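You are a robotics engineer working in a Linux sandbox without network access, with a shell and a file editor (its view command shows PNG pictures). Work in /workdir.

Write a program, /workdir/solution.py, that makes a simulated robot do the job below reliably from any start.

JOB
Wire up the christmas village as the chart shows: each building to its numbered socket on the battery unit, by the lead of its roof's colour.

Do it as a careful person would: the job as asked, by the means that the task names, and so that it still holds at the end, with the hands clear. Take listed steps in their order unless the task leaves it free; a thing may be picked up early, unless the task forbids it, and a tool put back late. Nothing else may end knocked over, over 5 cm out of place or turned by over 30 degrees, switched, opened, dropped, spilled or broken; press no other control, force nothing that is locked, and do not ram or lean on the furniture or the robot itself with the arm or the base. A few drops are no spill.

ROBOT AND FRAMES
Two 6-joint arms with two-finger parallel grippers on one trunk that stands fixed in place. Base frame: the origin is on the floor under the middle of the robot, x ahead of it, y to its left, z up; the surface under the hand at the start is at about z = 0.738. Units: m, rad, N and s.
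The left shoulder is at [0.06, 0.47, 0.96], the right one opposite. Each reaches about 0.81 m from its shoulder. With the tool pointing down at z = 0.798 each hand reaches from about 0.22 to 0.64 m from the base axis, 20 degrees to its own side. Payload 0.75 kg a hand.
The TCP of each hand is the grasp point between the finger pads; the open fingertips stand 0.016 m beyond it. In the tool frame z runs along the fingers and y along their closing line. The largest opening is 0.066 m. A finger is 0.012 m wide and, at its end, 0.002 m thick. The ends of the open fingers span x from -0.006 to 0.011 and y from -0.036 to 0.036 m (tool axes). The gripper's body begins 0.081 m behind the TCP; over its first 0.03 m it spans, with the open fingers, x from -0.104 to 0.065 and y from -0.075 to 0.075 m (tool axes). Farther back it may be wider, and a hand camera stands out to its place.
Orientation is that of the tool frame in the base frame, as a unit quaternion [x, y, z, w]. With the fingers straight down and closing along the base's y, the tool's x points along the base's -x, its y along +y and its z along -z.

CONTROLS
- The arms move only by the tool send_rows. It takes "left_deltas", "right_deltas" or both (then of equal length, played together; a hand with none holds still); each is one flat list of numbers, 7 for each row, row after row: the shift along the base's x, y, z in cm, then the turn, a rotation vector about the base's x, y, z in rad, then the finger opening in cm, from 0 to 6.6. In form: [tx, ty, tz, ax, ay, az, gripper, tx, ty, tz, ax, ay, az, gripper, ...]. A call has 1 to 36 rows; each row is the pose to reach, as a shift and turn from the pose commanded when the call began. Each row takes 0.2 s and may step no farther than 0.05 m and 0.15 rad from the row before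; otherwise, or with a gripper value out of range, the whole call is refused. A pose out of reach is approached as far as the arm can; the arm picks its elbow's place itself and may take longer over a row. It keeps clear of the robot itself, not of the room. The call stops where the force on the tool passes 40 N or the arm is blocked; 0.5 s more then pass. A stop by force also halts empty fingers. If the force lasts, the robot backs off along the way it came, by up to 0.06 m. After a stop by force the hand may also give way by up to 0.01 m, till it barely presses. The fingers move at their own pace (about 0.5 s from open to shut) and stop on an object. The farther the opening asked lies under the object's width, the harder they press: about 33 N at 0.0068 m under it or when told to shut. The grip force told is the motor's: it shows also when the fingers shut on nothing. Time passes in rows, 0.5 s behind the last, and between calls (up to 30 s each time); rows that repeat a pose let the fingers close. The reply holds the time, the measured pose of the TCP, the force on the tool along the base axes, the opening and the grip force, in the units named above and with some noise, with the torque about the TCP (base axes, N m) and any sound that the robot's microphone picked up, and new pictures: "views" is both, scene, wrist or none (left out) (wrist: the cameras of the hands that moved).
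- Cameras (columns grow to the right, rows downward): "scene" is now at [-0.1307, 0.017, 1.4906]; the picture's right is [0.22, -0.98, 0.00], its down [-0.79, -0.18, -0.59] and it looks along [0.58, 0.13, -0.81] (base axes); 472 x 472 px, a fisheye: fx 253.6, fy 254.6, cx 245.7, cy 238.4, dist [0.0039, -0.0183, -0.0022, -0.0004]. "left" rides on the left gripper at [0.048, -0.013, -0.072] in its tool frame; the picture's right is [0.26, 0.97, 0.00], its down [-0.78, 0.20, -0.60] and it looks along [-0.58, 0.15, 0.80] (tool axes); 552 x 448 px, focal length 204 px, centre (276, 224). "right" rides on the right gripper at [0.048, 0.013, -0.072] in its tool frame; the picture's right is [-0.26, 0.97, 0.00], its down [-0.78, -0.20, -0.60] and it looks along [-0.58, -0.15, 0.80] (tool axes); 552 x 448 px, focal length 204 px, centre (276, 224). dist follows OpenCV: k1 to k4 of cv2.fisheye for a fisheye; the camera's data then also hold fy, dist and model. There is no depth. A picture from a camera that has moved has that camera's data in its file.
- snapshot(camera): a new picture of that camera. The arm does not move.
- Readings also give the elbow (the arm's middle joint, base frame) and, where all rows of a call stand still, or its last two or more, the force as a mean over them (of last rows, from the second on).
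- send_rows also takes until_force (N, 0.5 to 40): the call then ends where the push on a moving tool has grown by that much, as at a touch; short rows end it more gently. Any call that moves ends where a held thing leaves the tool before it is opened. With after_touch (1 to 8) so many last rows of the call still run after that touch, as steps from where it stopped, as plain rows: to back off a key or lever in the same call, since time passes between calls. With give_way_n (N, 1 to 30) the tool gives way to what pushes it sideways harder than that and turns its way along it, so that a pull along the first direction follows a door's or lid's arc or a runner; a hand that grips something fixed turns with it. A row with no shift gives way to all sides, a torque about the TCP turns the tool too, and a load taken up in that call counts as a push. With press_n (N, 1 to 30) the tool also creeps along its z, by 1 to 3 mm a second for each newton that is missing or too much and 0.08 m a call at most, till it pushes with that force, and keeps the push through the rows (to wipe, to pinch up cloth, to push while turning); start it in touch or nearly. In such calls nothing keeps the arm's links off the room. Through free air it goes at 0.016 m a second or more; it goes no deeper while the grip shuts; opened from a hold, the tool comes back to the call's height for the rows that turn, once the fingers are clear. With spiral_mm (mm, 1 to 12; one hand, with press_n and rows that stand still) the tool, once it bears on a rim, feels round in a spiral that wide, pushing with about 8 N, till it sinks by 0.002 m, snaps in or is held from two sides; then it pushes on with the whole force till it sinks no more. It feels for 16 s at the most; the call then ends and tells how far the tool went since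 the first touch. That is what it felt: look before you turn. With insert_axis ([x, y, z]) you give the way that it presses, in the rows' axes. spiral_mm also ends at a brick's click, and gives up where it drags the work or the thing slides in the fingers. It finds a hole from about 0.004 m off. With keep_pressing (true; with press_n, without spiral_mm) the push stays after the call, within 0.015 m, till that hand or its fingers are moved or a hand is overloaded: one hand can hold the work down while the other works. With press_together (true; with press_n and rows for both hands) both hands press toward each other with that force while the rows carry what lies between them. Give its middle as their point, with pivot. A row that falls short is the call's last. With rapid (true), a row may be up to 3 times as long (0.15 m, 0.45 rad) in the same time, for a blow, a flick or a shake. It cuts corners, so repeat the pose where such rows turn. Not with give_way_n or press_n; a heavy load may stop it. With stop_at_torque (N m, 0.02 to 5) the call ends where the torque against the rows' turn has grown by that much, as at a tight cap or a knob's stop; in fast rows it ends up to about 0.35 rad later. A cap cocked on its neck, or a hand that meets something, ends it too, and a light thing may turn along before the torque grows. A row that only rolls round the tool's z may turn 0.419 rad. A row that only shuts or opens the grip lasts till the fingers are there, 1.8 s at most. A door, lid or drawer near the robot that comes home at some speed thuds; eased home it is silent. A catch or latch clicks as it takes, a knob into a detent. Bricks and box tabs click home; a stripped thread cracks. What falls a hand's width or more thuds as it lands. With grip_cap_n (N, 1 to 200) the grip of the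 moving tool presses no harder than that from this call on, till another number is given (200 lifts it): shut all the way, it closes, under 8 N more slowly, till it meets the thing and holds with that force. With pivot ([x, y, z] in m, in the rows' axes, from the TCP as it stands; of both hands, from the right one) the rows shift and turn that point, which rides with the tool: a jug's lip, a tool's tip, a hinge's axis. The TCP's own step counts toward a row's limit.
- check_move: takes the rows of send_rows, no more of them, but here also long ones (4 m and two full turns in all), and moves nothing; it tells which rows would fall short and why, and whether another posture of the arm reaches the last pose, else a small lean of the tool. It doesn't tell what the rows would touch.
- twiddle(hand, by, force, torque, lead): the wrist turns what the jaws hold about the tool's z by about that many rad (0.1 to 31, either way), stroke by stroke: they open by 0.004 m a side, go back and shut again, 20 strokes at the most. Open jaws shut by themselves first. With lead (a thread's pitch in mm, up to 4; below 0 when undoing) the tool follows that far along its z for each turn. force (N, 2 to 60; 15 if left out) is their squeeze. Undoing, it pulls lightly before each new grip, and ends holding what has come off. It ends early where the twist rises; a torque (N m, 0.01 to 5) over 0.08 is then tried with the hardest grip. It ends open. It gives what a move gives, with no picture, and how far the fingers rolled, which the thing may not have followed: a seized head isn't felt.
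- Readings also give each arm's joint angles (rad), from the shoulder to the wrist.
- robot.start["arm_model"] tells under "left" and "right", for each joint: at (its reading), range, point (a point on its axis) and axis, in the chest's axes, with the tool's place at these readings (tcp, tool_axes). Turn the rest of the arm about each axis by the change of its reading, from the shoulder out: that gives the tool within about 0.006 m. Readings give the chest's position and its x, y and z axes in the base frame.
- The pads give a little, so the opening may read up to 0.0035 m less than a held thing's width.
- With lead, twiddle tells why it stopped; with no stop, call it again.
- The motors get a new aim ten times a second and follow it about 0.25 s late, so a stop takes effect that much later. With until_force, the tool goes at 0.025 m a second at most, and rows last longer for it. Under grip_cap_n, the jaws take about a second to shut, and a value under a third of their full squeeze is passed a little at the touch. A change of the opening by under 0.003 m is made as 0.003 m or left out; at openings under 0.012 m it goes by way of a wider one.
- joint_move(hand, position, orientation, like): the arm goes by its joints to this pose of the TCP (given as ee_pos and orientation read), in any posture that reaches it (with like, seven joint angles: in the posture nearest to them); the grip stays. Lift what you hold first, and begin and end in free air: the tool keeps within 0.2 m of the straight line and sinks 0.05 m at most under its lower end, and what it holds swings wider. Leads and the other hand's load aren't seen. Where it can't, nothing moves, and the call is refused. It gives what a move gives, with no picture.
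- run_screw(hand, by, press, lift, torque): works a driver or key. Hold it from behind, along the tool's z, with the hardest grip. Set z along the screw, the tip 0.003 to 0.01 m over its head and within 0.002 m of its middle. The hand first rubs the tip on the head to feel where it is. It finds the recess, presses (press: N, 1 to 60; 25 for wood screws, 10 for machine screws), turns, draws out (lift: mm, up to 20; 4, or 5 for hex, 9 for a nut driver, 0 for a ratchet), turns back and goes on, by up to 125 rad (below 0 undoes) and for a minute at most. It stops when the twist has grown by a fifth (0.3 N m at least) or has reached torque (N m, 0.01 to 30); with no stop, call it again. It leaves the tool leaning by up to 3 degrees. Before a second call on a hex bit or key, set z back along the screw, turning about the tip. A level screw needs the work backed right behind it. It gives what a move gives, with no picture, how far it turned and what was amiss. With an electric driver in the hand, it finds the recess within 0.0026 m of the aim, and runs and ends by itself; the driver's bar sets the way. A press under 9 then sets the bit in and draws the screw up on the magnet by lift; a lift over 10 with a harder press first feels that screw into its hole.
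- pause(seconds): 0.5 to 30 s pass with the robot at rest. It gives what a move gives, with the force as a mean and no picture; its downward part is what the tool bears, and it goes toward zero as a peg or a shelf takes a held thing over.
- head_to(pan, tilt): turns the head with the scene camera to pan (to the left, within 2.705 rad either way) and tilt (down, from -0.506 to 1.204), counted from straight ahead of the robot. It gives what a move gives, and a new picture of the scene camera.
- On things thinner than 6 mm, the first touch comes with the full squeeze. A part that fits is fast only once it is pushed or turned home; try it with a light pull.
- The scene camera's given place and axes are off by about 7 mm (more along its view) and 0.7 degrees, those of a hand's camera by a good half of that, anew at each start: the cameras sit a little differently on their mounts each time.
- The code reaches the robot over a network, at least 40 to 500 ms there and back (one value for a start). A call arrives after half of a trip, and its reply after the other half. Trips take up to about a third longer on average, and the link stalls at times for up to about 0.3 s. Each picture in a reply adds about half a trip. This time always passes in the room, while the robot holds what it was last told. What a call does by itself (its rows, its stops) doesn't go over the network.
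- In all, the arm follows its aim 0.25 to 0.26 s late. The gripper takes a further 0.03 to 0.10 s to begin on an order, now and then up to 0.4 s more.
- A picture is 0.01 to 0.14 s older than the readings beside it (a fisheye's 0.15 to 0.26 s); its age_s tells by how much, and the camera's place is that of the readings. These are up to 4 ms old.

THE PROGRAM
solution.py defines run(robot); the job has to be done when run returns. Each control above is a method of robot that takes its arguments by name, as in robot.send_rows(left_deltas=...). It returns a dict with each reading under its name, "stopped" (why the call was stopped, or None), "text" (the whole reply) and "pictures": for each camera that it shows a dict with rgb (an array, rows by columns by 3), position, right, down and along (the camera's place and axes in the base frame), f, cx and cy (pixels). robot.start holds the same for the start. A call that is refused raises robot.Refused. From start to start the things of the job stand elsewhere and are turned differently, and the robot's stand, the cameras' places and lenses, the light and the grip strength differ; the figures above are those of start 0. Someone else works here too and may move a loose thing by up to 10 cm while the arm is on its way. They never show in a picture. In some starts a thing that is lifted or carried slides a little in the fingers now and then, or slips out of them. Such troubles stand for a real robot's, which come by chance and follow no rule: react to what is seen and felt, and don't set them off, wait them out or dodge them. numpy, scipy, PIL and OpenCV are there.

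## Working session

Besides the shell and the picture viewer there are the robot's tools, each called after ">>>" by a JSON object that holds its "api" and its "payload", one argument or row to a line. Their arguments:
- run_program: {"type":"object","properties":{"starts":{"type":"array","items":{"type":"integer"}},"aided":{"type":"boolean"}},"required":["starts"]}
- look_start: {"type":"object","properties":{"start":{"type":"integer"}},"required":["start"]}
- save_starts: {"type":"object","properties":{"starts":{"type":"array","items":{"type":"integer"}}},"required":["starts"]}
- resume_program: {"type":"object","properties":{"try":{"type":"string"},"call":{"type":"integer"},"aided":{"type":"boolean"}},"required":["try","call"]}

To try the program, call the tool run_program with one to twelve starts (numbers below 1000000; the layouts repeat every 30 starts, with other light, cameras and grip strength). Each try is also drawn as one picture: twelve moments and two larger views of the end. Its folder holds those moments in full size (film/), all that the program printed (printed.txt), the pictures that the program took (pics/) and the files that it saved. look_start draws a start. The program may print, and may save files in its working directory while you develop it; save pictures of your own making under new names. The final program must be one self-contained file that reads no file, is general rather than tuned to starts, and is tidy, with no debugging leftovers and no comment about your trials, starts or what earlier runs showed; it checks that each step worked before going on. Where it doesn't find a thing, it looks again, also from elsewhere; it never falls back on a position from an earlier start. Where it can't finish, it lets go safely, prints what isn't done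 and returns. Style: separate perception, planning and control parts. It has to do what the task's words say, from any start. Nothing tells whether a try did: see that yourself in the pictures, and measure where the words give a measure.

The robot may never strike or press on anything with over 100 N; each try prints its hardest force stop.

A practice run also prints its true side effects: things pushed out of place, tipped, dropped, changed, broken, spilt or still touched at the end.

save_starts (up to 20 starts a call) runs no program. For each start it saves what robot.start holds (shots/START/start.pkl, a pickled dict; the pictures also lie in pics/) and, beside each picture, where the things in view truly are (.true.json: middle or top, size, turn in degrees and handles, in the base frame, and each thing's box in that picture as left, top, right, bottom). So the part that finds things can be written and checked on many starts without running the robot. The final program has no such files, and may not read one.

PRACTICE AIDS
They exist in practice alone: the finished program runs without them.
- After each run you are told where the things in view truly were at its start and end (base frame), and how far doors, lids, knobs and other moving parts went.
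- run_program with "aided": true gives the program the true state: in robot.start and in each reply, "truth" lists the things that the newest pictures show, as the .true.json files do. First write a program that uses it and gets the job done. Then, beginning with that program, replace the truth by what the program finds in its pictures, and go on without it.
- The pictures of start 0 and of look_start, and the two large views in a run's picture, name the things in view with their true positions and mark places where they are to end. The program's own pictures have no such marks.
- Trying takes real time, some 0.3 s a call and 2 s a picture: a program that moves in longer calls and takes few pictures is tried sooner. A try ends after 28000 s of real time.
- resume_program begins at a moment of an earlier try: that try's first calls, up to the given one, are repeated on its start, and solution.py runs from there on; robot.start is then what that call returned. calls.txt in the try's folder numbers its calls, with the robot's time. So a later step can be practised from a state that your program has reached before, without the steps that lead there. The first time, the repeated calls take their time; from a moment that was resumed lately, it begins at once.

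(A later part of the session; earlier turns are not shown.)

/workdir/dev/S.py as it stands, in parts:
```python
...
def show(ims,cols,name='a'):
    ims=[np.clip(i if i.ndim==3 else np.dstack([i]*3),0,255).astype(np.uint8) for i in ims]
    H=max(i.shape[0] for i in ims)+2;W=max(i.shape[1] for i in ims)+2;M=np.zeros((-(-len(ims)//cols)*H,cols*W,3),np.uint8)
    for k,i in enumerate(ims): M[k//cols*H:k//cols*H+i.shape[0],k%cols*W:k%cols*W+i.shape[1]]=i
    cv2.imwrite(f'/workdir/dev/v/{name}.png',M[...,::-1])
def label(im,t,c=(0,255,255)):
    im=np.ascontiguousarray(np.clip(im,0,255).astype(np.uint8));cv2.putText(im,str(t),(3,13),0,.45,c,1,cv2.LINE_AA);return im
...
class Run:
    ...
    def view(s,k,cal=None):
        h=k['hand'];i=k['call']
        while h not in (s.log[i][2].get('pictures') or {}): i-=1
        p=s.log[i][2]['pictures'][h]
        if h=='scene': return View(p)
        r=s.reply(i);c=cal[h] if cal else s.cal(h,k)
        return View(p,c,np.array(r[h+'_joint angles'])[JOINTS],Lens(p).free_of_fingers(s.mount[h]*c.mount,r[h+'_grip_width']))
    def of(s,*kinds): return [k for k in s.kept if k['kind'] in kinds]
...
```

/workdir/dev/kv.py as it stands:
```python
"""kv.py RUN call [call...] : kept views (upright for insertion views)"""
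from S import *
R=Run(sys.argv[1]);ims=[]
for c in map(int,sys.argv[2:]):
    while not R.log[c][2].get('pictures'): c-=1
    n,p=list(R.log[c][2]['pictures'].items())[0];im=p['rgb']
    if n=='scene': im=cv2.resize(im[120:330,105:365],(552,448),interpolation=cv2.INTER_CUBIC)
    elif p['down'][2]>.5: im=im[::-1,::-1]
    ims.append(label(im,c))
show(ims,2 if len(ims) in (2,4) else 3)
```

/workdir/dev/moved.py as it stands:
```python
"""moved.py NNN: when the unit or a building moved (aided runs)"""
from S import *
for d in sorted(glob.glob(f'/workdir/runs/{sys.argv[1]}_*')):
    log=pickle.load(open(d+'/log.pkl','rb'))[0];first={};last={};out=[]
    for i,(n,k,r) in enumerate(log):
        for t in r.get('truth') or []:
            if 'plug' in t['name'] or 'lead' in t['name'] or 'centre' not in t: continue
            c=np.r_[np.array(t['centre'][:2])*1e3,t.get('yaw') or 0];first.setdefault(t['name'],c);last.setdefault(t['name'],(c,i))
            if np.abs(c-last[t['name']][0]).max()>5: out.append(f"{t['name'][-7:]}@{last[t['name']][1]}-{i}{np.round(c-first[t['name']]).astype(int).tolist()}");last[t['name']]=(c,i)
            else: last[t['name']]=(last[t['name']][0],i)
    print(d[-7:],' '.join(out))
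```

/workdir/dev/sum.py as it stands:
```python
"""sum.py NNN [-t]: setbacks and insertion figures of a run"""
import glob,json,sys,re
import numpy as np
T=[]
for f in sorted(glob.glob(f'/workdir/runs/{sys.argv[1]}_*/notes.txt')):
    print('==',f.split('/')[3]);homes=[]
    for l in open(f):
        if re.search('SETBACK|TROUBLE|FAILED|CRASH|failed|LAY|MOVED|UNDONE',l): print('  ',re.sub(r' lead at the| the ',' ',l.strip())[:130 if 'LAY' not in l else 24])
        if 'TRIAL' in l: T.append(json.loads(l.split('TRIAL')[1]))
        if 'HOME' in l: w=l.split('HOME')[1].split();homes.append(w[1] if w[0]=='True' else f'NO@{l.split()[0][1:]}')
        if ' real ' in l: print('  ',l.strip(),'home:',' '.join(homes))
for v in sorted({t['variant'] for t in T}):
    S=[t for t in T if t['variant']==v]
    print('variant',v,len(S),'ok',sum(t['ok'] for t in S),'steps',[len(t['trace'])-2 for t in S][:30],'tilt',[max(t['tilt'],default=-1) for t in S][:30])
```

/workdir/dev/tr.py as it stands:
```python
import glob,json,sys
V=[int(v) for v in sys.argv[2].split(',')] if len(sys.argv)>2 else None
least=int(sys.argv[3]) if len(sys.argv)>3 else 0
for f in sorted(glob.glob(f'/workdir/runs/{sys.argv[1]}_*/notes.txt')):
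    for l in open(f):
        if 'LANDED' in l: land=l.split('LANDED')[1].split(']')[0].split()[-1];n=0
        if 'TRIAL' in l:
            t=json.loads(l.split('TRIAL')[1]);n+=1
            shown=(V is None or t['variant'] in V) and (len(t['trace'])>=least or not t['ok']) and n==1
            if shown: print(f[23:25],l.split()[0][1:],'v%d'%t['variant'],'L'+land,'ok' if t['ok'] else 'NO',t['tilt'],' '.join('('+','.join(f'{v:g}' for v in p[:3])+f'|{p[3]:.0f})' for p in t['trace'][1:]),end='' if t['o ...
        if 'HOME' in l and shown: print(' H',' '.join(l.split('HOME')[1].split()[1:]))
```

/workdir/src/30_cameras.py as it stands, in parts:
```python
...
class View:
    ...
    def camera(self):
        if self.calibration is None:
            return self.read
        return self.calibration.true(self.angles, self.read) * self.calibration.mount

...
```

View /workdir/runs/022_start35/film.png

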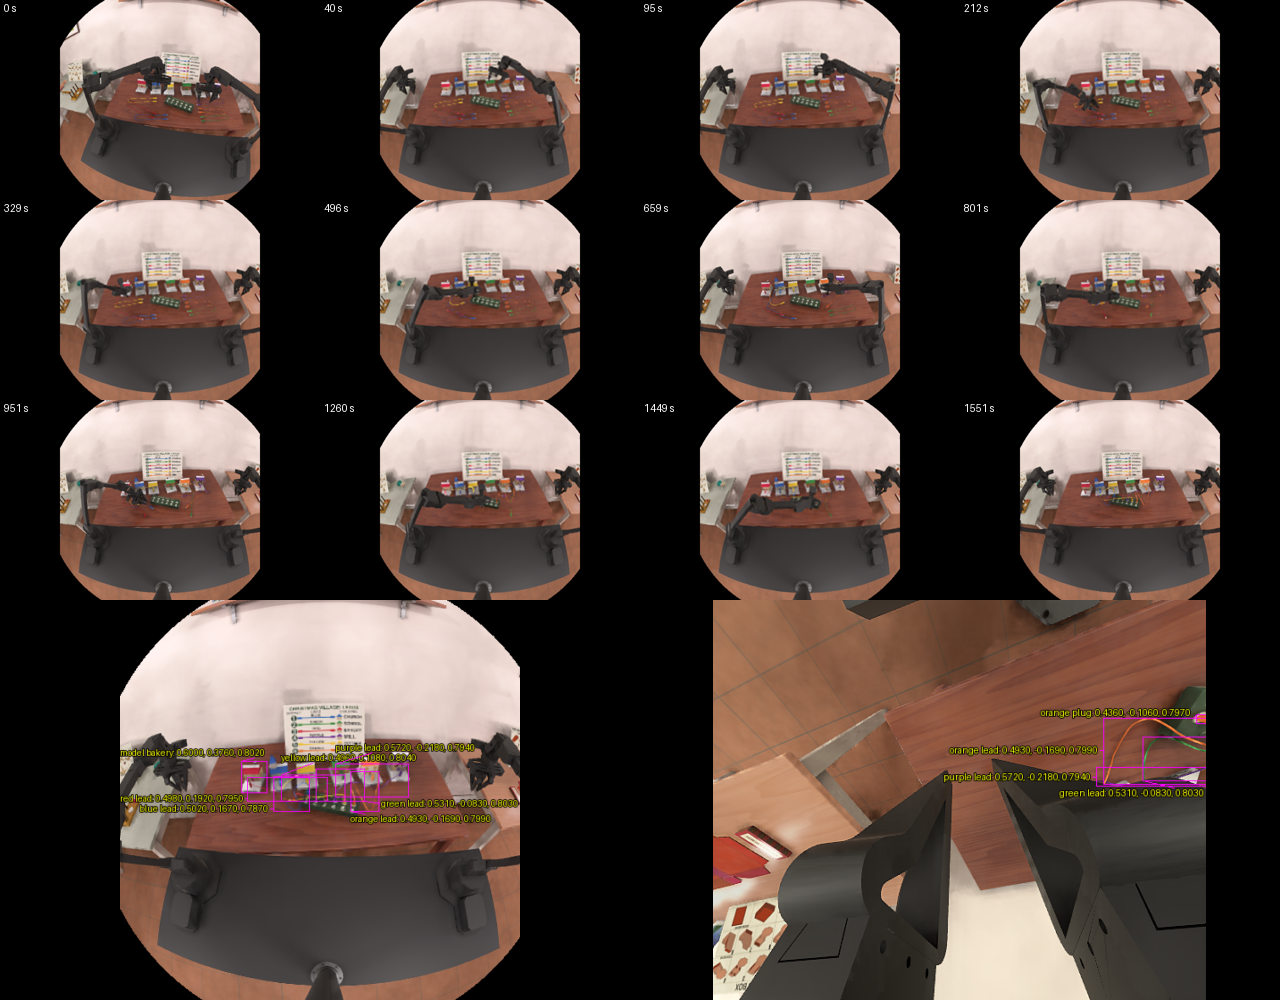

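```bash
cd /workdir && sed -n 176,300p runs/022_start35/notes.txt | cut -c1-190
```

```text
[243 435.8]   press 14 [-1.2  0.6 -5.4] [3.06, -0.64, 15.62] [7]
[244 437.1]   glide 17 [0. 0. 0.] [ 0.1  0.  -0.4] [1.77, -0.08, 20.83] 
[244 437.1]   press 17 [-1.1  0.4 -5.8] [1.77, -0.08, 20.83] [7]
[245 438.4]   glide 20 [0. 0. 0.] [-0.5 -0.1 -0. ] [1.77, 0.09, 23.97] 
[245 438.4]   press 20 [-1.6  0.6 -5.8] [1.77, 0.09, 23.97] [7]
[246 439.7]   glide 23 [0. 0. 0.] [-1.8 -0.1 -5.3] [3.47, -1.12, 20.61] snap
[246 439.7]   press 23 [ -3.6   0.8 -11.2] [3.47, -1.12, 20.61] [1]
[247 441.0]   glide 1 [0. 0. 0.] [-0.2 -0.2  0.3] [-3.32, 1.57, 5.9] 
[247 441.0]   HOME True 23 [ -3.7   0.9 -10.8] [1]
[249 442.6]   glide 0.0 [0. 0. 0.] [ 0.1 -0.1  0. ] [-2.89, 1.94, 4.01] 
[251 446.4]   glide 0.0 [-35.3  -9.   59.2] [-0.2  2.8 -0.1] [2.01, -1.82, -1.65] 
[255 452.3]  go left 1 [ 39.  23.  93. -13.  63. 124.]
[257 None]  plugs at [0.457  0.2088] [('yellow', 1.0), ('yellow', 1.0), ('red', 0.98)]
[257 None] PICK left Plug(colour='yellow', middle=array([0.4944, 0.2149, 0.7526]), axis=array([ 0.1973, -0.9803,  0.    ]), score=0.0) [48.  0.] 1.7431520043939093
[260 461.9]  go left 1 [ 12.  32. 106.  64.  43.  64.]
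[261 None]   refound [0.1 0.5 0. ] 0.2 0.94
[262 464.3]   glide 0.0 [  7.1 -30.2 -39.6] [-1.8 -0.2 -2.6] [-1.8, 0.62, 0.88] 
[263 None]   refound [ 0.4 -0.8  0. ] 0.8 1.0
[264 466.4]   glide 0.0 [  2.3  -0.6 -10.4] [-0.1 -0.1 -1.3] [-2.26, 0.7, 1.34] 
[265 467.9]   glide 0.0 [ 0.1  0.1 -3. ] [-0.  -0.3  0.7] [-2.16, 0.55, 1.71] 
[266 469.4]   glide 0.0 [ 0.   0.3 -3. ] [ 0.4 -0.1  1.6] [-3.44, 1.78, 7.06] 
[267 470.7]   glide 3.6426243638759748 [0. 0. 0.] [-0.2  0.1 -0.2] [-0.1, 1.16, 10.49] 
[268 472.2]   shut 0.0102 28.3 [-0.1  0.3 -0.1]
[269 474.5]   glide 0.0 [-5.5 29.2 55.1] [-1.2 -0.1 -1.1] [2.33, -0.73, -1.98] 
[270 None]   held [ 1.9  0.5 10.5] 47.2 0.36
[270 None] INSERT yellow lead at the building [0.5751 0.1008 0.7646] 2 0.6532498301417982
[272 481.8]  go left 4 [ 49.  41.  81. -59.  42.  92.]
[273 None]   held [ 1.9  1.4 10.5] 47.2 0.36
[273 None]   hole [-0.8 -0.2  0. ] [574.4 100.6 764.6]
[274 484.0]   glide 0.0 [ 39.7  -1.  -16. ] [-2.4  0.2 -2.9] [-2.81, 2.23, 0.55] 
[275 None]   held [ 1.9  0.9 10.5] 47.2 0.34
[275 None]   hole [-0.1  0.1  0. ] [573.9 100.5 764.9]
[276 486.0]   glide 0.0 [  7.8   0.5 -29.7] [-0.5  0.7 -0.4] [-2.71, 2.05, 0.97] 
[277 None]   held [ 1.8  0.4 10.4] 47.2 0.3
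[277 None]   hole [-0.5  0.   0. ] [574.7 100.8 764.1]
[278 487.8]   glide 0.0 [ 1.4  0.1 -8.6] [-0.3 -0.1  0.5] [-1.76, 1.8, 0.95] 
[279 489.4]   glide 0.0 [ 0.3  0.1 -3. ] [-0.4  0.3 -1.4] [-2.53, 2.25, 1.91] 
[280 490.9]   glide 0.0 [ 0.4 -0.3 -3. ] [ 1.3 -1.3  2.9] [-3.06, 3.1, 3.6] 
[281 492.2]   glide 2.3858069367196437 [0. 0. 0.] [ 0.1 -0.1 -0.2] [-2.0, -0.02, 8.47] 
[282 None]   held [ 1.8  0.4 10.4] 47.2 0.36
[282 None]   LANDED [ 7.4 -1.5 -0.1] [ 7.6 -1.  -0. ]
[283 494.6]   glide 0.0 [-7.9  1.1  6. ] [ 0.3  1.3 -1.3] [2.99, -2.65, -2.22] 
[284 495.9]   glide 0.0 [-0.3 -1.3 -0.7] [-0.5  1.4 -1.7] [0.28, -0.17, 0.64] 
[285 497.2]   glide 0.0 [ 0.5 -1.4  0.5] [ 0.   0.8 -1. ] [-1.83, 2.46, 0.91] 
[286 498.5]   glide 0.0 [-0.  -0.8  0.2] [0.6 0.1 0.4] [-1.9, 1.66, 1.16] 
[287 499.8]   glide 0.0 [-0.6 -0.1 -0.4] [-0.1  0.7 -0.8] [-2.04, 2.41, 1.1] 
[288 501.3]   glide 0.0 [ 0.1 -0.7 -2.7] [-0.   0.   1.1] [-2.64, 2.37, 2.48] 
[289 502.6]   glide 6 [ 0.1 -0.   0. ] [-0.5  0.4 -2.1] [2.04, -1.22, 6.63] 
[290 506.0] TRIAL {"variant": 0, "ok": true, "tilt": [0], "trace": [[-0.1, 0.8, 1.2, 1.1], [-0.1, 0.1, -0.4, 2.48], [-0.6, 0.5, -2.6, 6.63], [-0.6, 0.2, -3.3, 10.22]]}
[291 507.3]   glide 8 [0. 0. 0.] [ 0.  -0.  -0.1] [2.39, -1.35, 10.53] 
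[291 507.3]   press 8 [-1.1  0.2 -3.4] [2.39, -1.35, 10.53] [1]
[292 508.6]   glide 11 [0. 0. 0.] [ 0.   0.2 -1. ] [1.6, -1.08, 13.39] 
[292 508.6]   press 11 [-1.   0.5 -4.4] [1.6, -1.08, 13.39] [1]
[293 509.9]   glide 14 [0. 0. 0.] [-0.  -0.1 -0.6] [0.98, -0.82, 16.59] 
[293 509.9]   press 14 [-0.9  0.3 -5. ] [0.98, -0.82, 16.59] [1]
[294 511.2]   glide 17 [0. 0. 0.] [-0.1 -0.1 -0.4] [1.66, -1.24, 19.34] 
[294 511.2]   press 17 [-0.9  0.2 -5.4] [1.66, -1.24, 19.34] [1]
[295 512.5]   glide 20 [0. 0. 0.] [-0.1 -0.1 -0.3] [2.33, -1.73, 20.81] 
[295 512.5]   press 20 [-1.   0.3 -5.7] [2.33, -1.73, 20.81] [1]
[296 513.8]   glide 23 [0. 0. 0.] [-0.5 -0.  -3.8] [6.67, -4.26, 19.7] snap
[296 513.8]   press 23 [-1.6  0.3 -9.6] [6.67, -4.26, 19.7] [1]
[297 515.3]   glide 1 [0. 0. 0.] [-0.1  0.   0.3] [0.3, 0.42, 4.52] 
[297 515.3]   HOME True 23 [-1.8  0.5 -9.2] [1]
[299 516.9]   glide 0.0 [0. 0. 0.] [ 0.1 -0.   0.1] [0.66, 0.01, 1.89] 
[301 520.7]   glide 0.0 [-36.7  -1.4  58.9] [-1.2  1.5 -2. ] [2.75, -2.64, -1.72] 
[305 528.4]  go left 2 [ -7. -22. 114.  -0.  88.  -7.]
[307 533.2]  go right 1 [ 36.   4. 114.  13.  52.  39.]
[308 None]  plugs at [ 0.3289 -0.1595] [('green', 1.0), ('green', 1.0), ('purple', 1.0), ('purple', 1.0), ('orange', 1.0), ('orange', 1.0)]
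[308 None] PICK right Plug(colour='purple', middle=array([ 0.4928, -0.1869,  0.7526]), axis=array([-0.2584,  0.966 , -0.    ]), score=0.0) [48.  0.] 1.6546783140997072
[311 541.6]  go right 1 [14. 43. 83. 48. 65. 63.]
[312 None]   refound [1.  0.6 0. ] 0.4 1.0
[313 543.8]   glide 0.0 [ -6.6  29.8 -36.7] [ 0.6  0.6 -0.4] [-2.3, -0.88, 1.38] 
[314 None]   refound [-0.   0.3  0. ] 0.9 1.0
[315 545.8]   glide 0.0 [ -0.5  -0.3 -12.6] [ 1.  -0.8 -0.5] [-3.18, -0.58, 1.38] 
[316 547.3]   glide 0.0 [-1.   0.8 -3. ] [ 1.  -0.8  0.6] [-2.78, -2.27, 2.48] 
[317 548.9]   glide 0.0 [-1.   0.8 -3. ] [ 1.3 -0.8  2.9] [-2.09, -3.46, 7.24] 
[318 550.2]   glide 3.7067990449058774 [0. 0. 0.] [ 0.1 -0.1 -0.1] [-1.19, -2.16, 9.61] 
[319 551.7]   shut 0.0102 28.3 [-0.7 -1.4  1.8]
[320 554.0]   glide 0.0 [  8.7 -27.5  53.2] [-0.4 -2.5 -0.7] [-0.25, 0.01, -1.68] 
[321 None]   held [ 3.   0.3 11.5] 47.4 0.39
[321 None] INSERT purple lead at the building [ 0.6315 -0.3585  0.7646] -20 0.17545963379714416
[323 560.1]  go right 3 [ 24.  30. 101. -72.  33. 103.]
[324 None]   held [ 3.   0.2 11.5] 47.4 0.41
[324 None]   hole [ 1.4 -0.5  0. ] [ 632.9 -359.   764.6]
[325 562.3]   glide 0.0 [ 39.1 -14.8 -13.5] [-1.  -1.4 -0.7] [-3.1, -1.07, 0.52] 
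[326 None]   held [ 3.1  0.2 11.6] 47.4 0.44
[326 None]   hole [0.2 0.2 0. ] [ 633.3 -359.   764.3]
[327 564.3]   glide 0.0 [  7.1  -0.5 -32.3] [-0.4  1.7 -0.6] [-2.45, -0.53, 1.1] 
[328 None]   held [ 2.7  0.5 11.2] 47.4 0.39
[328 None]   hole [ 0.6 -0.2  0. ] [ 632.3 -358.5  765.3]
[329 566.1]   glide 0.0 [-0.7 -1.6 -7. ] [1.  0.  0.3] [0.54, 0.57, 0.91] 
[330 567.6]   glide 0.0 [-1. -0. -3.] [-0.6 -0.6 -1. ] [0.46, 0.16, 2.4] 
[331 569.1]   glide 0.0 [ 0.6  0.6 -3. ] [2.1 0.  3.1] [-3.1, -1.27, 4.93] 
[332 570.4]   glide 2.656790402028803 [0. 0. 0.] [ 0.2  0.4 -0.2] [2.54, -0.19, 6.98] 
[333 None]   held [ 2.7  0.3 11.3] 47.4 0.41
[333 None]   LANDED [8.4 1.1 0.3] [ 8.5  0.7 -0. ]
[334 573.1]   glide 0.0 [-8.4  2.   6.1] [-1.3 -0.3 -1.8] [3.18, 1.26, -1.87] 
[335 574.4]   glide 0.0 [ 1.3  0.3 -0.2] [ 0.5 -0.4 -1.5] [-2.58, -0.79, 0.73] 
[336 575.8]   glide 0.0 [-0.5  0.4  0.3] [ 0.6 -0.5 -0.5] [0.6, 0.49, 0.94] 
[337 577.1]   glide 0.0 [-0.6  0.5 -0.3] [-0.4 -0.2 -0.4] [-0.38, -0.14, 0.03] 
[338 578.8]   glide 0.0 [ 0.4  0.2 -3.1] [0.3 0.4 1.3] [-2.64, -1.0, 1.67] 
[339 580.1]   glide 5 [-0.2 -0.4  0. ] [-1.1  0.7 -1.6] [2.32, 1.16, 0.87] 
[341 585.0]   glide 5 [ 2.7 -0.1  0. ] [-2.4  0.3 -2.4] [-5.88, -1.21, 8.37] 
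[341 585.0] TRIAL {"variant": 2, "ok": true, "tilt": [1], "trace": [[-0.4, -0.4, 1.6, 0.03], [0.0, 0.5, -0.2, 1.67], [-1.4, 0.3, -1.8, 0.87], [-1.6, -0.5, -1.5, -0.48], [-1.6, -0.3, -4.0, 8.
[342 586.3]   glide 8 [0. 0. 0.] [ 0.1 -0.1 -0.5] [0.88, 0.35, 9.65] 
[342 586.3]   press 8 [-2.  -0.3 -4.5] [0.88, 0.35, 9.65] [1]
[343 587.6]   glide 11 [0. 0. 0.] [-0.5  0.  -1. ] [4.44, 0.43, 12.76] 
[343 587.6]   press 11 [-2.5 -0.5 -5.5] [4.44, 0.43, 12.76] [1]
[344 588.9]   glide 14 [0. 0. 0.] [-0.7  0.2 -4.3] [6.19, 0.74, 13.28] snap
[344 588.9]   press 14 [-3.5 -0.6 -9.8] [6.19, 0.74, 13.28] [1]
[345 590.2]   glide 1 [0. 0. 0.] [-0.2 -0.   0.3] [3.46, 0.52, 3.76] 
[345 590.2]   HOME True 14 [-3.9 -0.8 -9.6] [1]
[347 591.8]   glide 0.0 [0. 0. 0.] [-0.1 -0.   0. ] [3.14, -0.02, 2.52] 
[349 595.7]   glide 0.0 [-33.5  12.   60.2] [-0.1  1.3  0.2] [2.65, 1.16, -1.53] 
[353 600.2]  go right 1 [30. 20. 99.  5. 59. 97.]
[355 None]  plugs at [ 0.4103 -0.1986] [('purple', 1.0), ('green', 0.97), ('orange', 1.0), ('orange', 1.0), ('green', 0.67)]
[355 None] PICK right Plug(colour='orange', middle=array([ 0.4488, -0.1956,  0.7526]), axis=array([-0.0599,  0.9982, -0.    ]), score=0.0) [48.  0.] 1.63772928876501
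[358 609.1]  go right 1 [ 14.  32. 106.  58.  51.  59.]
[359 None]   refound [0.1 0.2 0. ] 1.0 0.92
[360 611.4]   glide 0.0 [ -2.3  29.4 -37. ] [-0.1  0.  -1.4] [-1.87, -0.76, 1.0] 
[361 None]   refound [0.1 0.  0. ] 1.7 1.0
[362 613.4]   glide 0.0 [  0.5   0.  -11.6] [ 0.5  0.5 -0. ] [-2.23, -0.49, 1.24] 
[363 614.9]   glide 0.0 [-0.5 -0.5 -3. ] [-0.4  0.   0.1] [0.65, 0.53, 1.23] 
[364 616.4]   glide 0.0 [ 0.4 -0.  -3. ] [-0.2 -0.   2.7] [-3.1, -3.46, 6.39] 
[365 617.7]   glide 4.40381576417931 [0. 0. 0.] [ 0.   0.1 -0.1] [0.74, -2.25, 10.3] 
```

```bash
cd /workdir && cat runs/022_*/printed.txt | head -20; cd dev; for n in 020 021 022; do python3 moved.py $n; done; python3 sum.py 022
```

```text
seated 12
seated 11
seated 10
seated 12
_start0 
_start1  bakery@143-144[-6, 3, -2]  bakery@146-147[2, 0, -1]  bakery@154-155[-4, 2, -2]  bakery@168-169[2, 0, -1]
_start3 
_start5 
_start6 
_start8 
_start0 ry unit@366-367[0, -6, 0] ry unit@455-456[-2, -35, -4] el mill@509-510[6, 0, 1] el mill@525-526[0, -2, 1] el mill@656-657[12, -1, 3] el mill@657-658[-23, -6, 3] el mill@659-660[-13, 4, 0]
_start5  bakery@274-275[6, 0, -2]  bakery@275-276[-16, 2, -2] ry unit@435-436[-3, -7, 0] el mill@616-617[-47, -11, 6]
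_start6 ry unit@334-335[-2, 7, 3] ry unit@335-336[-12, 45, 10]
_start8  bakery@298-299[-17, -2, -1] ry unit@453-454[-2, 9, 2] ry unit@454-455[1, 117, 9]
start30 cottage@675-676[-22, 19, -17] cottage@679-680[-28, 25, -20] cottage@703-704[-44, 25, -15]
start31 
start33 
start35 
== 022_start30
   [253 None] SETBACK blue  building pin did not find socket
   [254 485.4] LAY left Plu
   [500 None] SETBACK purple  building pin did not find socket
   [501 905.9] LAY right Pl
   [675 None] LAY left Plug
   [859 None] LAY right Plu
   [960 None] SETBACK purple  battery unit pin did not find socket
   [961 1668.8] LAY right P
   [1025 None] SETBACK yellow  battery unit plug or its socket is out of reach
   [1041 None] SETBACK yellow  battery unit yellow plug is not where it was seen
   [1064 None] LAY right Pl
   [1144 None] SETBACK yellow  battery unit plug or its socket is out of reach
   [1205 None] real 4041 cpu 83 home: 17 14 20 14 14 14 14 11 11 14 17 11
== 022_start31
   [351 None] SETBACK purple  building pin did not find socket
   [352 632.0] LAY right Pl
   [524 None] LAY left Plug
   [525 922.6] TROUBLE left hand out of reach, approached as far as arm can [1.0, -2.4, -2.2]
   [525 922.6] SETBACK blue  battery unit left arm did not arrive: left hand out of reach, approached as far as arm can
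   [526 925.2] LAY left Plu
   [527 927.6] TROUBLE left hand out of reach, approached as far as arm can [-0.5, -0.3, 0.3]
   [527 927.6] RECOVERY FAILED left arm did not arrive: left hand out of reach, approached as far as arm can
   [644 1125.6] TROUBLE left hand out of reach, approached as far as arm can [0.4, 1.0, 1.2]
   [644 1125.6] SETBACK red  battery unit left arm did not arrive: left hand out of reach, approached as far as arm can
   [657 1145.4] TROUBLE left hand out of reach, approached as far as arm can [-0.3, 1.3, 1.9]
   [657 1145.4] SETBACK red  battery unit left arm did not arrive: left hand out of reach, approached as far as arm can
   [671 None] SETBACK purple  battery unit purple plug is not where it was seen
   [683 None] SETBACK purple  battery unit purple plug is not where it was seen
   [827 1441.8] TROUBLE left hand out of reach, approached as far as arm can [-0.4, 2.6, 1.9]
   [827 1441.8] SETBACK red  battery unit left arm did not arrive: left hand out of reach, approached as far as arm can
   [840 1461.2] TROUBLE left hand out of reach, approached as far as arm can [-1.0, 1.9, 1.8]
   [840 1461.2] SETBACK red  battery unit left arm did not arrive: left hand out of reach, approached as far as arm can
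   [908 None] real 2333 cpu 60 home: 14 20 11 23 11 14 11 14 8 20 14
== 022_start33
   [413 666.4] TROUBLE right hand out of reach, approached as far as arm can [-3.5, 1.3, 10.4]
   [413 666.4] SETBACK green  building right arm did not arrive: right hand out of reach, approached as far as arm can
   [414 667.1] TROUBLE right hand out of reach, approached as far as arm can [-2.8, 1.5, 10.3]
   [414 667.1] RECOVERY FAILED right arm did not arrive: right hand out of reach, approached as far as arm can
   [429 688.2] TROUBLE stopped in row 1 (right hand): force on tool passed its limit at 49 N (the readings are from after stop); comm
   [429 688.2] SETBACK green  building right arm did not arrive: stopped in row 1 (right hand): force on tool passed its limit at 49 
   [488 780.6] TROUBLE right hand out of reach, approached as far as arm can [-0.5, -3.1, 1.4]
   [488 780.6] SETBACK orange  battery unit right arm did not arrive: right hand out of reach, approached as far as arm can
   [498 793.4] TROUBLE right hand out of reach, approached as far as arm can [0.8, -0.6, 0.3]
   [498 793.4] SETBACK orange  battery unit right arm did not arrive: right hand out of reach, approached as far as arm can
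   [510 820.5] TROUBLE left hand out of reach, approached as far as arm can [0.8, -0.4, 0.7]
   [510 820.5] SETBACK red  battery unit left arm did not arrive: left hand out of reach, approached as far as arm can
   [530 None] LAY left Plug
   [762 1203.7] TROUBLE right hand out of reach, approached as far as arm can [0.5, 1.6, -2.2]
   [762 1203.7] SETBACK green  building right arm did not arrive: right hand out of reach, approached as far as arm can
   [765 1206.8] TROUBLE right hand out of reach, approached as far as arm can [1.1, 1.9, -1.1]
   [765 1206.8] RECOVERY FAILED right arm did not arrive: right hand out of reach, approached as far as arm can
   [772 1217.2] TROUBLE right hand out of reach, approached as far as arm can [0.4, 1.0, 1.0]
   [772 1217.2] SETBACK green  building right arm did not arrive: right hand out of reach, approached as far as arm can
   [782 1233.1] TROUBLE right hand out of reach, approached as far as arm can [-1.6, -2.6, 1.0]
   [782 1233.1] SETBACK orange  battery unit right arm did not arrive: right hand out of reach, approached as far as arm can
   [792 1245.8] TROUBLE right hand out of reach, approached as far as arm can [0.6, 1.2, 0.6]
   [792 1245.8] SETBACK orange  battery unit right arm did not arrive: right hand out of reach, approached as far as arm can
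   [799 None] real 1997 cpu 57 home: 17 14 11 14 14 11 8 NO@657 20 8
== 022_start35
   [550 None] SETBACK blue  battery unit pin did not find socket
   [551 931.4] LAY left Plu
   [933 None] real 2795 cpu 41 home: 26 23 23 14 14 14 NO@641 14 14 14 17 14
variant 0 23 ok 20 steps [8, 3, 4, 4, 6, 1, 3, 3, 8, 2, 3, 4, 3, 2, 1, 1, 8, 4, 2, 1, 2, 3, 3] tilt [1, 4, 1, 5, 1, 1, 1, 2, 5, 4, 1, 2, 1, 1, 0, 2, 19, 30, 0, 1, 1, 0, 3]
variant 1 17 ok 4 steps [8, 8, 8, 8, 2, 8, 5, 8, 8, 8, 8, 8, 8, 1, 8, 8, 7] tilt [2, 14, 13, 1, 2, 3, 1, 3, 4, 2, 2, 5, 3, 1, 1, 6, 4]
variant 2 20 ok 17 steps [2, 8, 2, 4, 3, 1, 3, 6, 3, 3, 2, 3, 3, 6, 3, 8, 8, 4, 3, 3] tilt [1, 14, 0, 2, 3, 1, 0, 1, 1, 1, 1, 3, 10, 7, 1, 3, 9, 13, 0, 2]
variant 3 29 ok 4 steps [8, 8, 8, 8, 8, 8, 8, 8, 8, 2, 8, 8, 3, 1, 8, 8, 8, 8, 8, 8, 1, 8, 8, 8, 8, 8, 8, 8, 8] tilt [6, 2, 4, 3, 3, 4, 2, 4, 5, 1, 2, 3, 1, 1, 2, 2, 1, 3, 3, 13, 2, 2, 9, 10, 3, 9, 6, 3, 3]
```

```bash
cd /workdir/dev && python3 tr.py 022 0,2 | cut -c1-250; grep -h LANDED ../runs/02[012]_*/notes.txt | python3 -c "
import sys,numpy as np
z=[float(l.split('LANDED')[1].split(']')[0].split()[-1]) for l in sys.stdin];print(len(z),np.round(np.percentile(z,[0,2,10,25,50,75,90,98,100]),1))"
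```

```text
30 549 v0 L-0.6 ok [4] (1.3,-0.4,-0.7|5) (1.3,-0.5,-0.8|6) (-1.4,-0.6,-2.2|1) (-0.6,-0.7,-4|10) H 14 [-1.1 -0.7 -9. ] [3]
30 597 v2 L1.1 ok [2] (-0.2,-0.6,-0.7|5) (-0.1,-0.5,-0.9|11) (-0.1,0.1,-1.3|12) (-0.1,0,-1.2|13) (-1.5,0.3,-3.4|8) H 14 [-2. 0.1 -9.2] [2]
30 786 v0 L-1.4 ok [1] (0.3,0.2,-0.9|2) (-0.1,-0,-1.4|3) (-0.1,-0.1,-1.4|2) (0.8,-0.1,-3.2|7) (1.2,-0.1,-3.7|7) H 11 [ 0.4 -0.2 -8. ] [1]
30 831 v2 L-0.2 ok [1] (0.1,-0,-0.8|2) (-0.8,0.6,-3.7|7) H 11 [-1.7 0.6 -9.4] [1]
30 1193 v2 L0.1 ok [0] (0.4,0.5,-0.4|2) (-1.1,-0.5,-2.5|7) (-1.5,-0.6,-3.2|5) (-1.5,-0.7,-3.5|2) H 11 [-1.8 -0.7 -9. ] [1]
31 206 v0 L0.1 ok [1] (-0.3,0.2,-0.3|2) (-0.3,0.2,-2|11) (-0.4,0.1,-2.2|11) (-0.4,0.1,-2.2|11) (-0.3,0.1,-2.2|12) (-0.3,0.1,-2.2|11) (-0.7,0,-3.9|11) H 20 [-1.5 0.3 -9.3] [2]
31 252 v0 L0.9 ok [1] (-0.3,0.2,-1|2) (-1.9,0.1,-3.4|5) H 11 [-4.7 0.8 -8.2] [3]
31 400 v0 L-0.3 ok [1] (0.8,-0.1,-0.8|3) (-1.2,0.5,-2|3) (-1.7,0.9,-2|3) (-0.9,0.4,-3.4|9) H 23 [-3.8 0.8 -9.2] [4]
31 495 v2 L0.1 ok [1] (0.2,0.3,-1.1|2) (-0.4,0.5,-1.9|2) (-1.3,-1.2,-2.5|1) (-1,-1.2,-3.6|8) H 14 [-1.8 -1.3 -9.4] [2]
31 794 v0 L0.8 NO [5] (-0.1,-0,-0.2|2) (-0.4,-0.2,-1.3|12) (-0.4,-0.2,-1.4|13) (-1.3,-0.4,-2.1|11) (-1.3,-0.2,-2.3|12) (-1.3,-0.1,-2.3|13) (-0.8,0.1,-2.5|13) (-0.8,0,-2.5|13) (-0.2,-0.1,-2.7|14)
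33 246 v0 L-1.9 ok [1] (0.2,-0.3,-0.3|2) (-0.6,-0.5,-1.4|1) (-0.9,0.1,-1.2|1) (0.3,0.3,-3.8|8) H 14 [-0.2 0.4 -9.4] [1]
33 296 v0 L-1.8 ok [1] (-0.1,0.8,-0.2|2) (0.1,1,-2.3|6) (0.4,0.6,-3.9|6) H 11 [-2. 1.5 -8.8] [0]
33 343 v2 L-0.3 ok [1] (-0.2,-0.4,-0.7|2) (0.5,0.1,-2.1|5) (0.7,0.6,-3.8|6) H 14 [-0.2 0.7 -9.1] [3]
33 387 v0 L0.5 ok [0] (-0.5,0.4,-0.6|2) (-0.8,-0.1,-3.4|5) H 14 [-2.4 -0.5 -9.5] [2]
33 471 v0 L-1.3 ok [2] (1.7,0.8,-0.7|3) (-0.1,0.3,-3.8|8) H 11 [-0.4 0.4 -9.1] [1]
33 699 v2 L-3. ok [3] (0.4,0.2,-1|5) (0.4,-0,-2.9|10) (0,0.2,-3.1|10) (0.3,-0.2,-3.3|13) H 20 [ 1.4 0.8 -10.4] [5]
35 240 v2 L0.2 ok [7] (-0.4,0.1,-1.2|3) (0.6,-0.7,-2.6|6) (0.8,-0.8,-3.1|6) (-0.5,0.5,-2.8|1) (-0.9,1.2,-3.1|3) (-0.9,1.1,-3.3|10) (-0.6,0.1,-3.7|9) H 23 [ -3.7 0.9 -10.8] [1]
35 290 v0 L-0.1 ok [0] (-0.1,0.1,-0.4|2) (-0.6,0.5,-2.6|7) (-0.6,0.2,-3.3|10) H 23 [-1.8 0.5 -9.2] [1]
35 341 v2 L0.3 ok [1] (0,0.5,-0.2|2) (-1.4,0.3,-1.8|1) (-1.6,-0.5,-1.5|-0) (-1.6,-0.3,-4|8) H 14 [-3.9 -0.8 -9.6] [1]
35 386 v0 L-0.6 ok [1] (-0.1,-0.4,-0.2|2) (-0.6,-0.2,-3.4|8) H 14 [-2. -0.4 -8.2] [3]
35 816 v0 L0.1 ok [0] (-0,0.4,-1|6) (-0.8,-0.4,-1.4|4) (-1.3,-0.7,-1.7|1) (-1.3,0.3,-4.1|9) H 14 [-2.2 0.4 -9.6] [0]
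35 920 v0 L-0. ok [3] (0.5,0.1,0.3|-1) (-0.5,-0.6,-1.6|2) (-2.2,-1.7,-0.7|-0) (-1,-0,-3.8|9) H 14 [-1.8 -0.3 -9.2] [3]
70 [-3.  -1.9 -0.7 -0.5 -0.   0.6  1.1  1.7  2. ]
```

```bash
cd /workdir/dev && python3 kv.py 022_start35 590 592 594 652 715 817
```

```text
(no output)
```

View /workdir/dev/v/a.png

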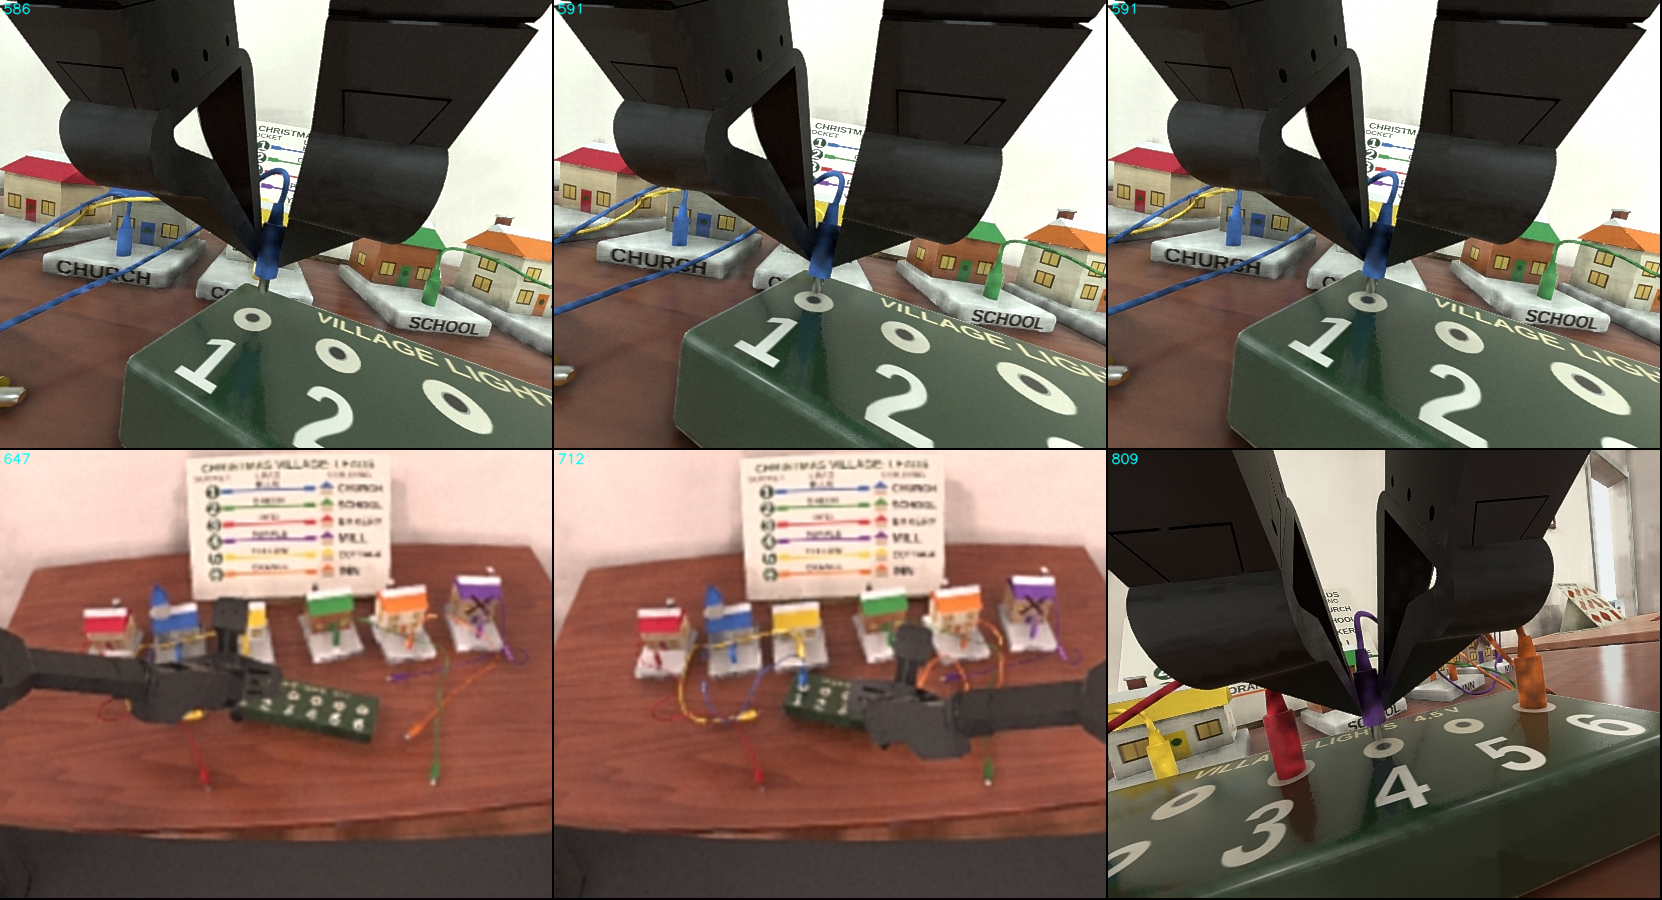

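```bash
cd /workdir/dev && cat > t.py <<'E'
from S import *
ims=[]
for n in ('30','31','35'):
    R=Run('022_start'+n)
    ks=R.of('hole');first=[k for i,k in enumerate(ks) if i==0 or k['call']-ks[i-1]['call']>6]
    L=R.of('leads')
    for k in [[l for l in L if l['call']<first[-2]['call']][-1],L[-1],first[-1]]:
        v=R.view(k);im=v.rgb
        if v.camera.R[2,1]>.5: im=im[::-1,::-1]
        ims.append(label(im,f"{n} {k['call']}"))
show(ims,3)
E
python3 t.py
```

```text
(no output)
```

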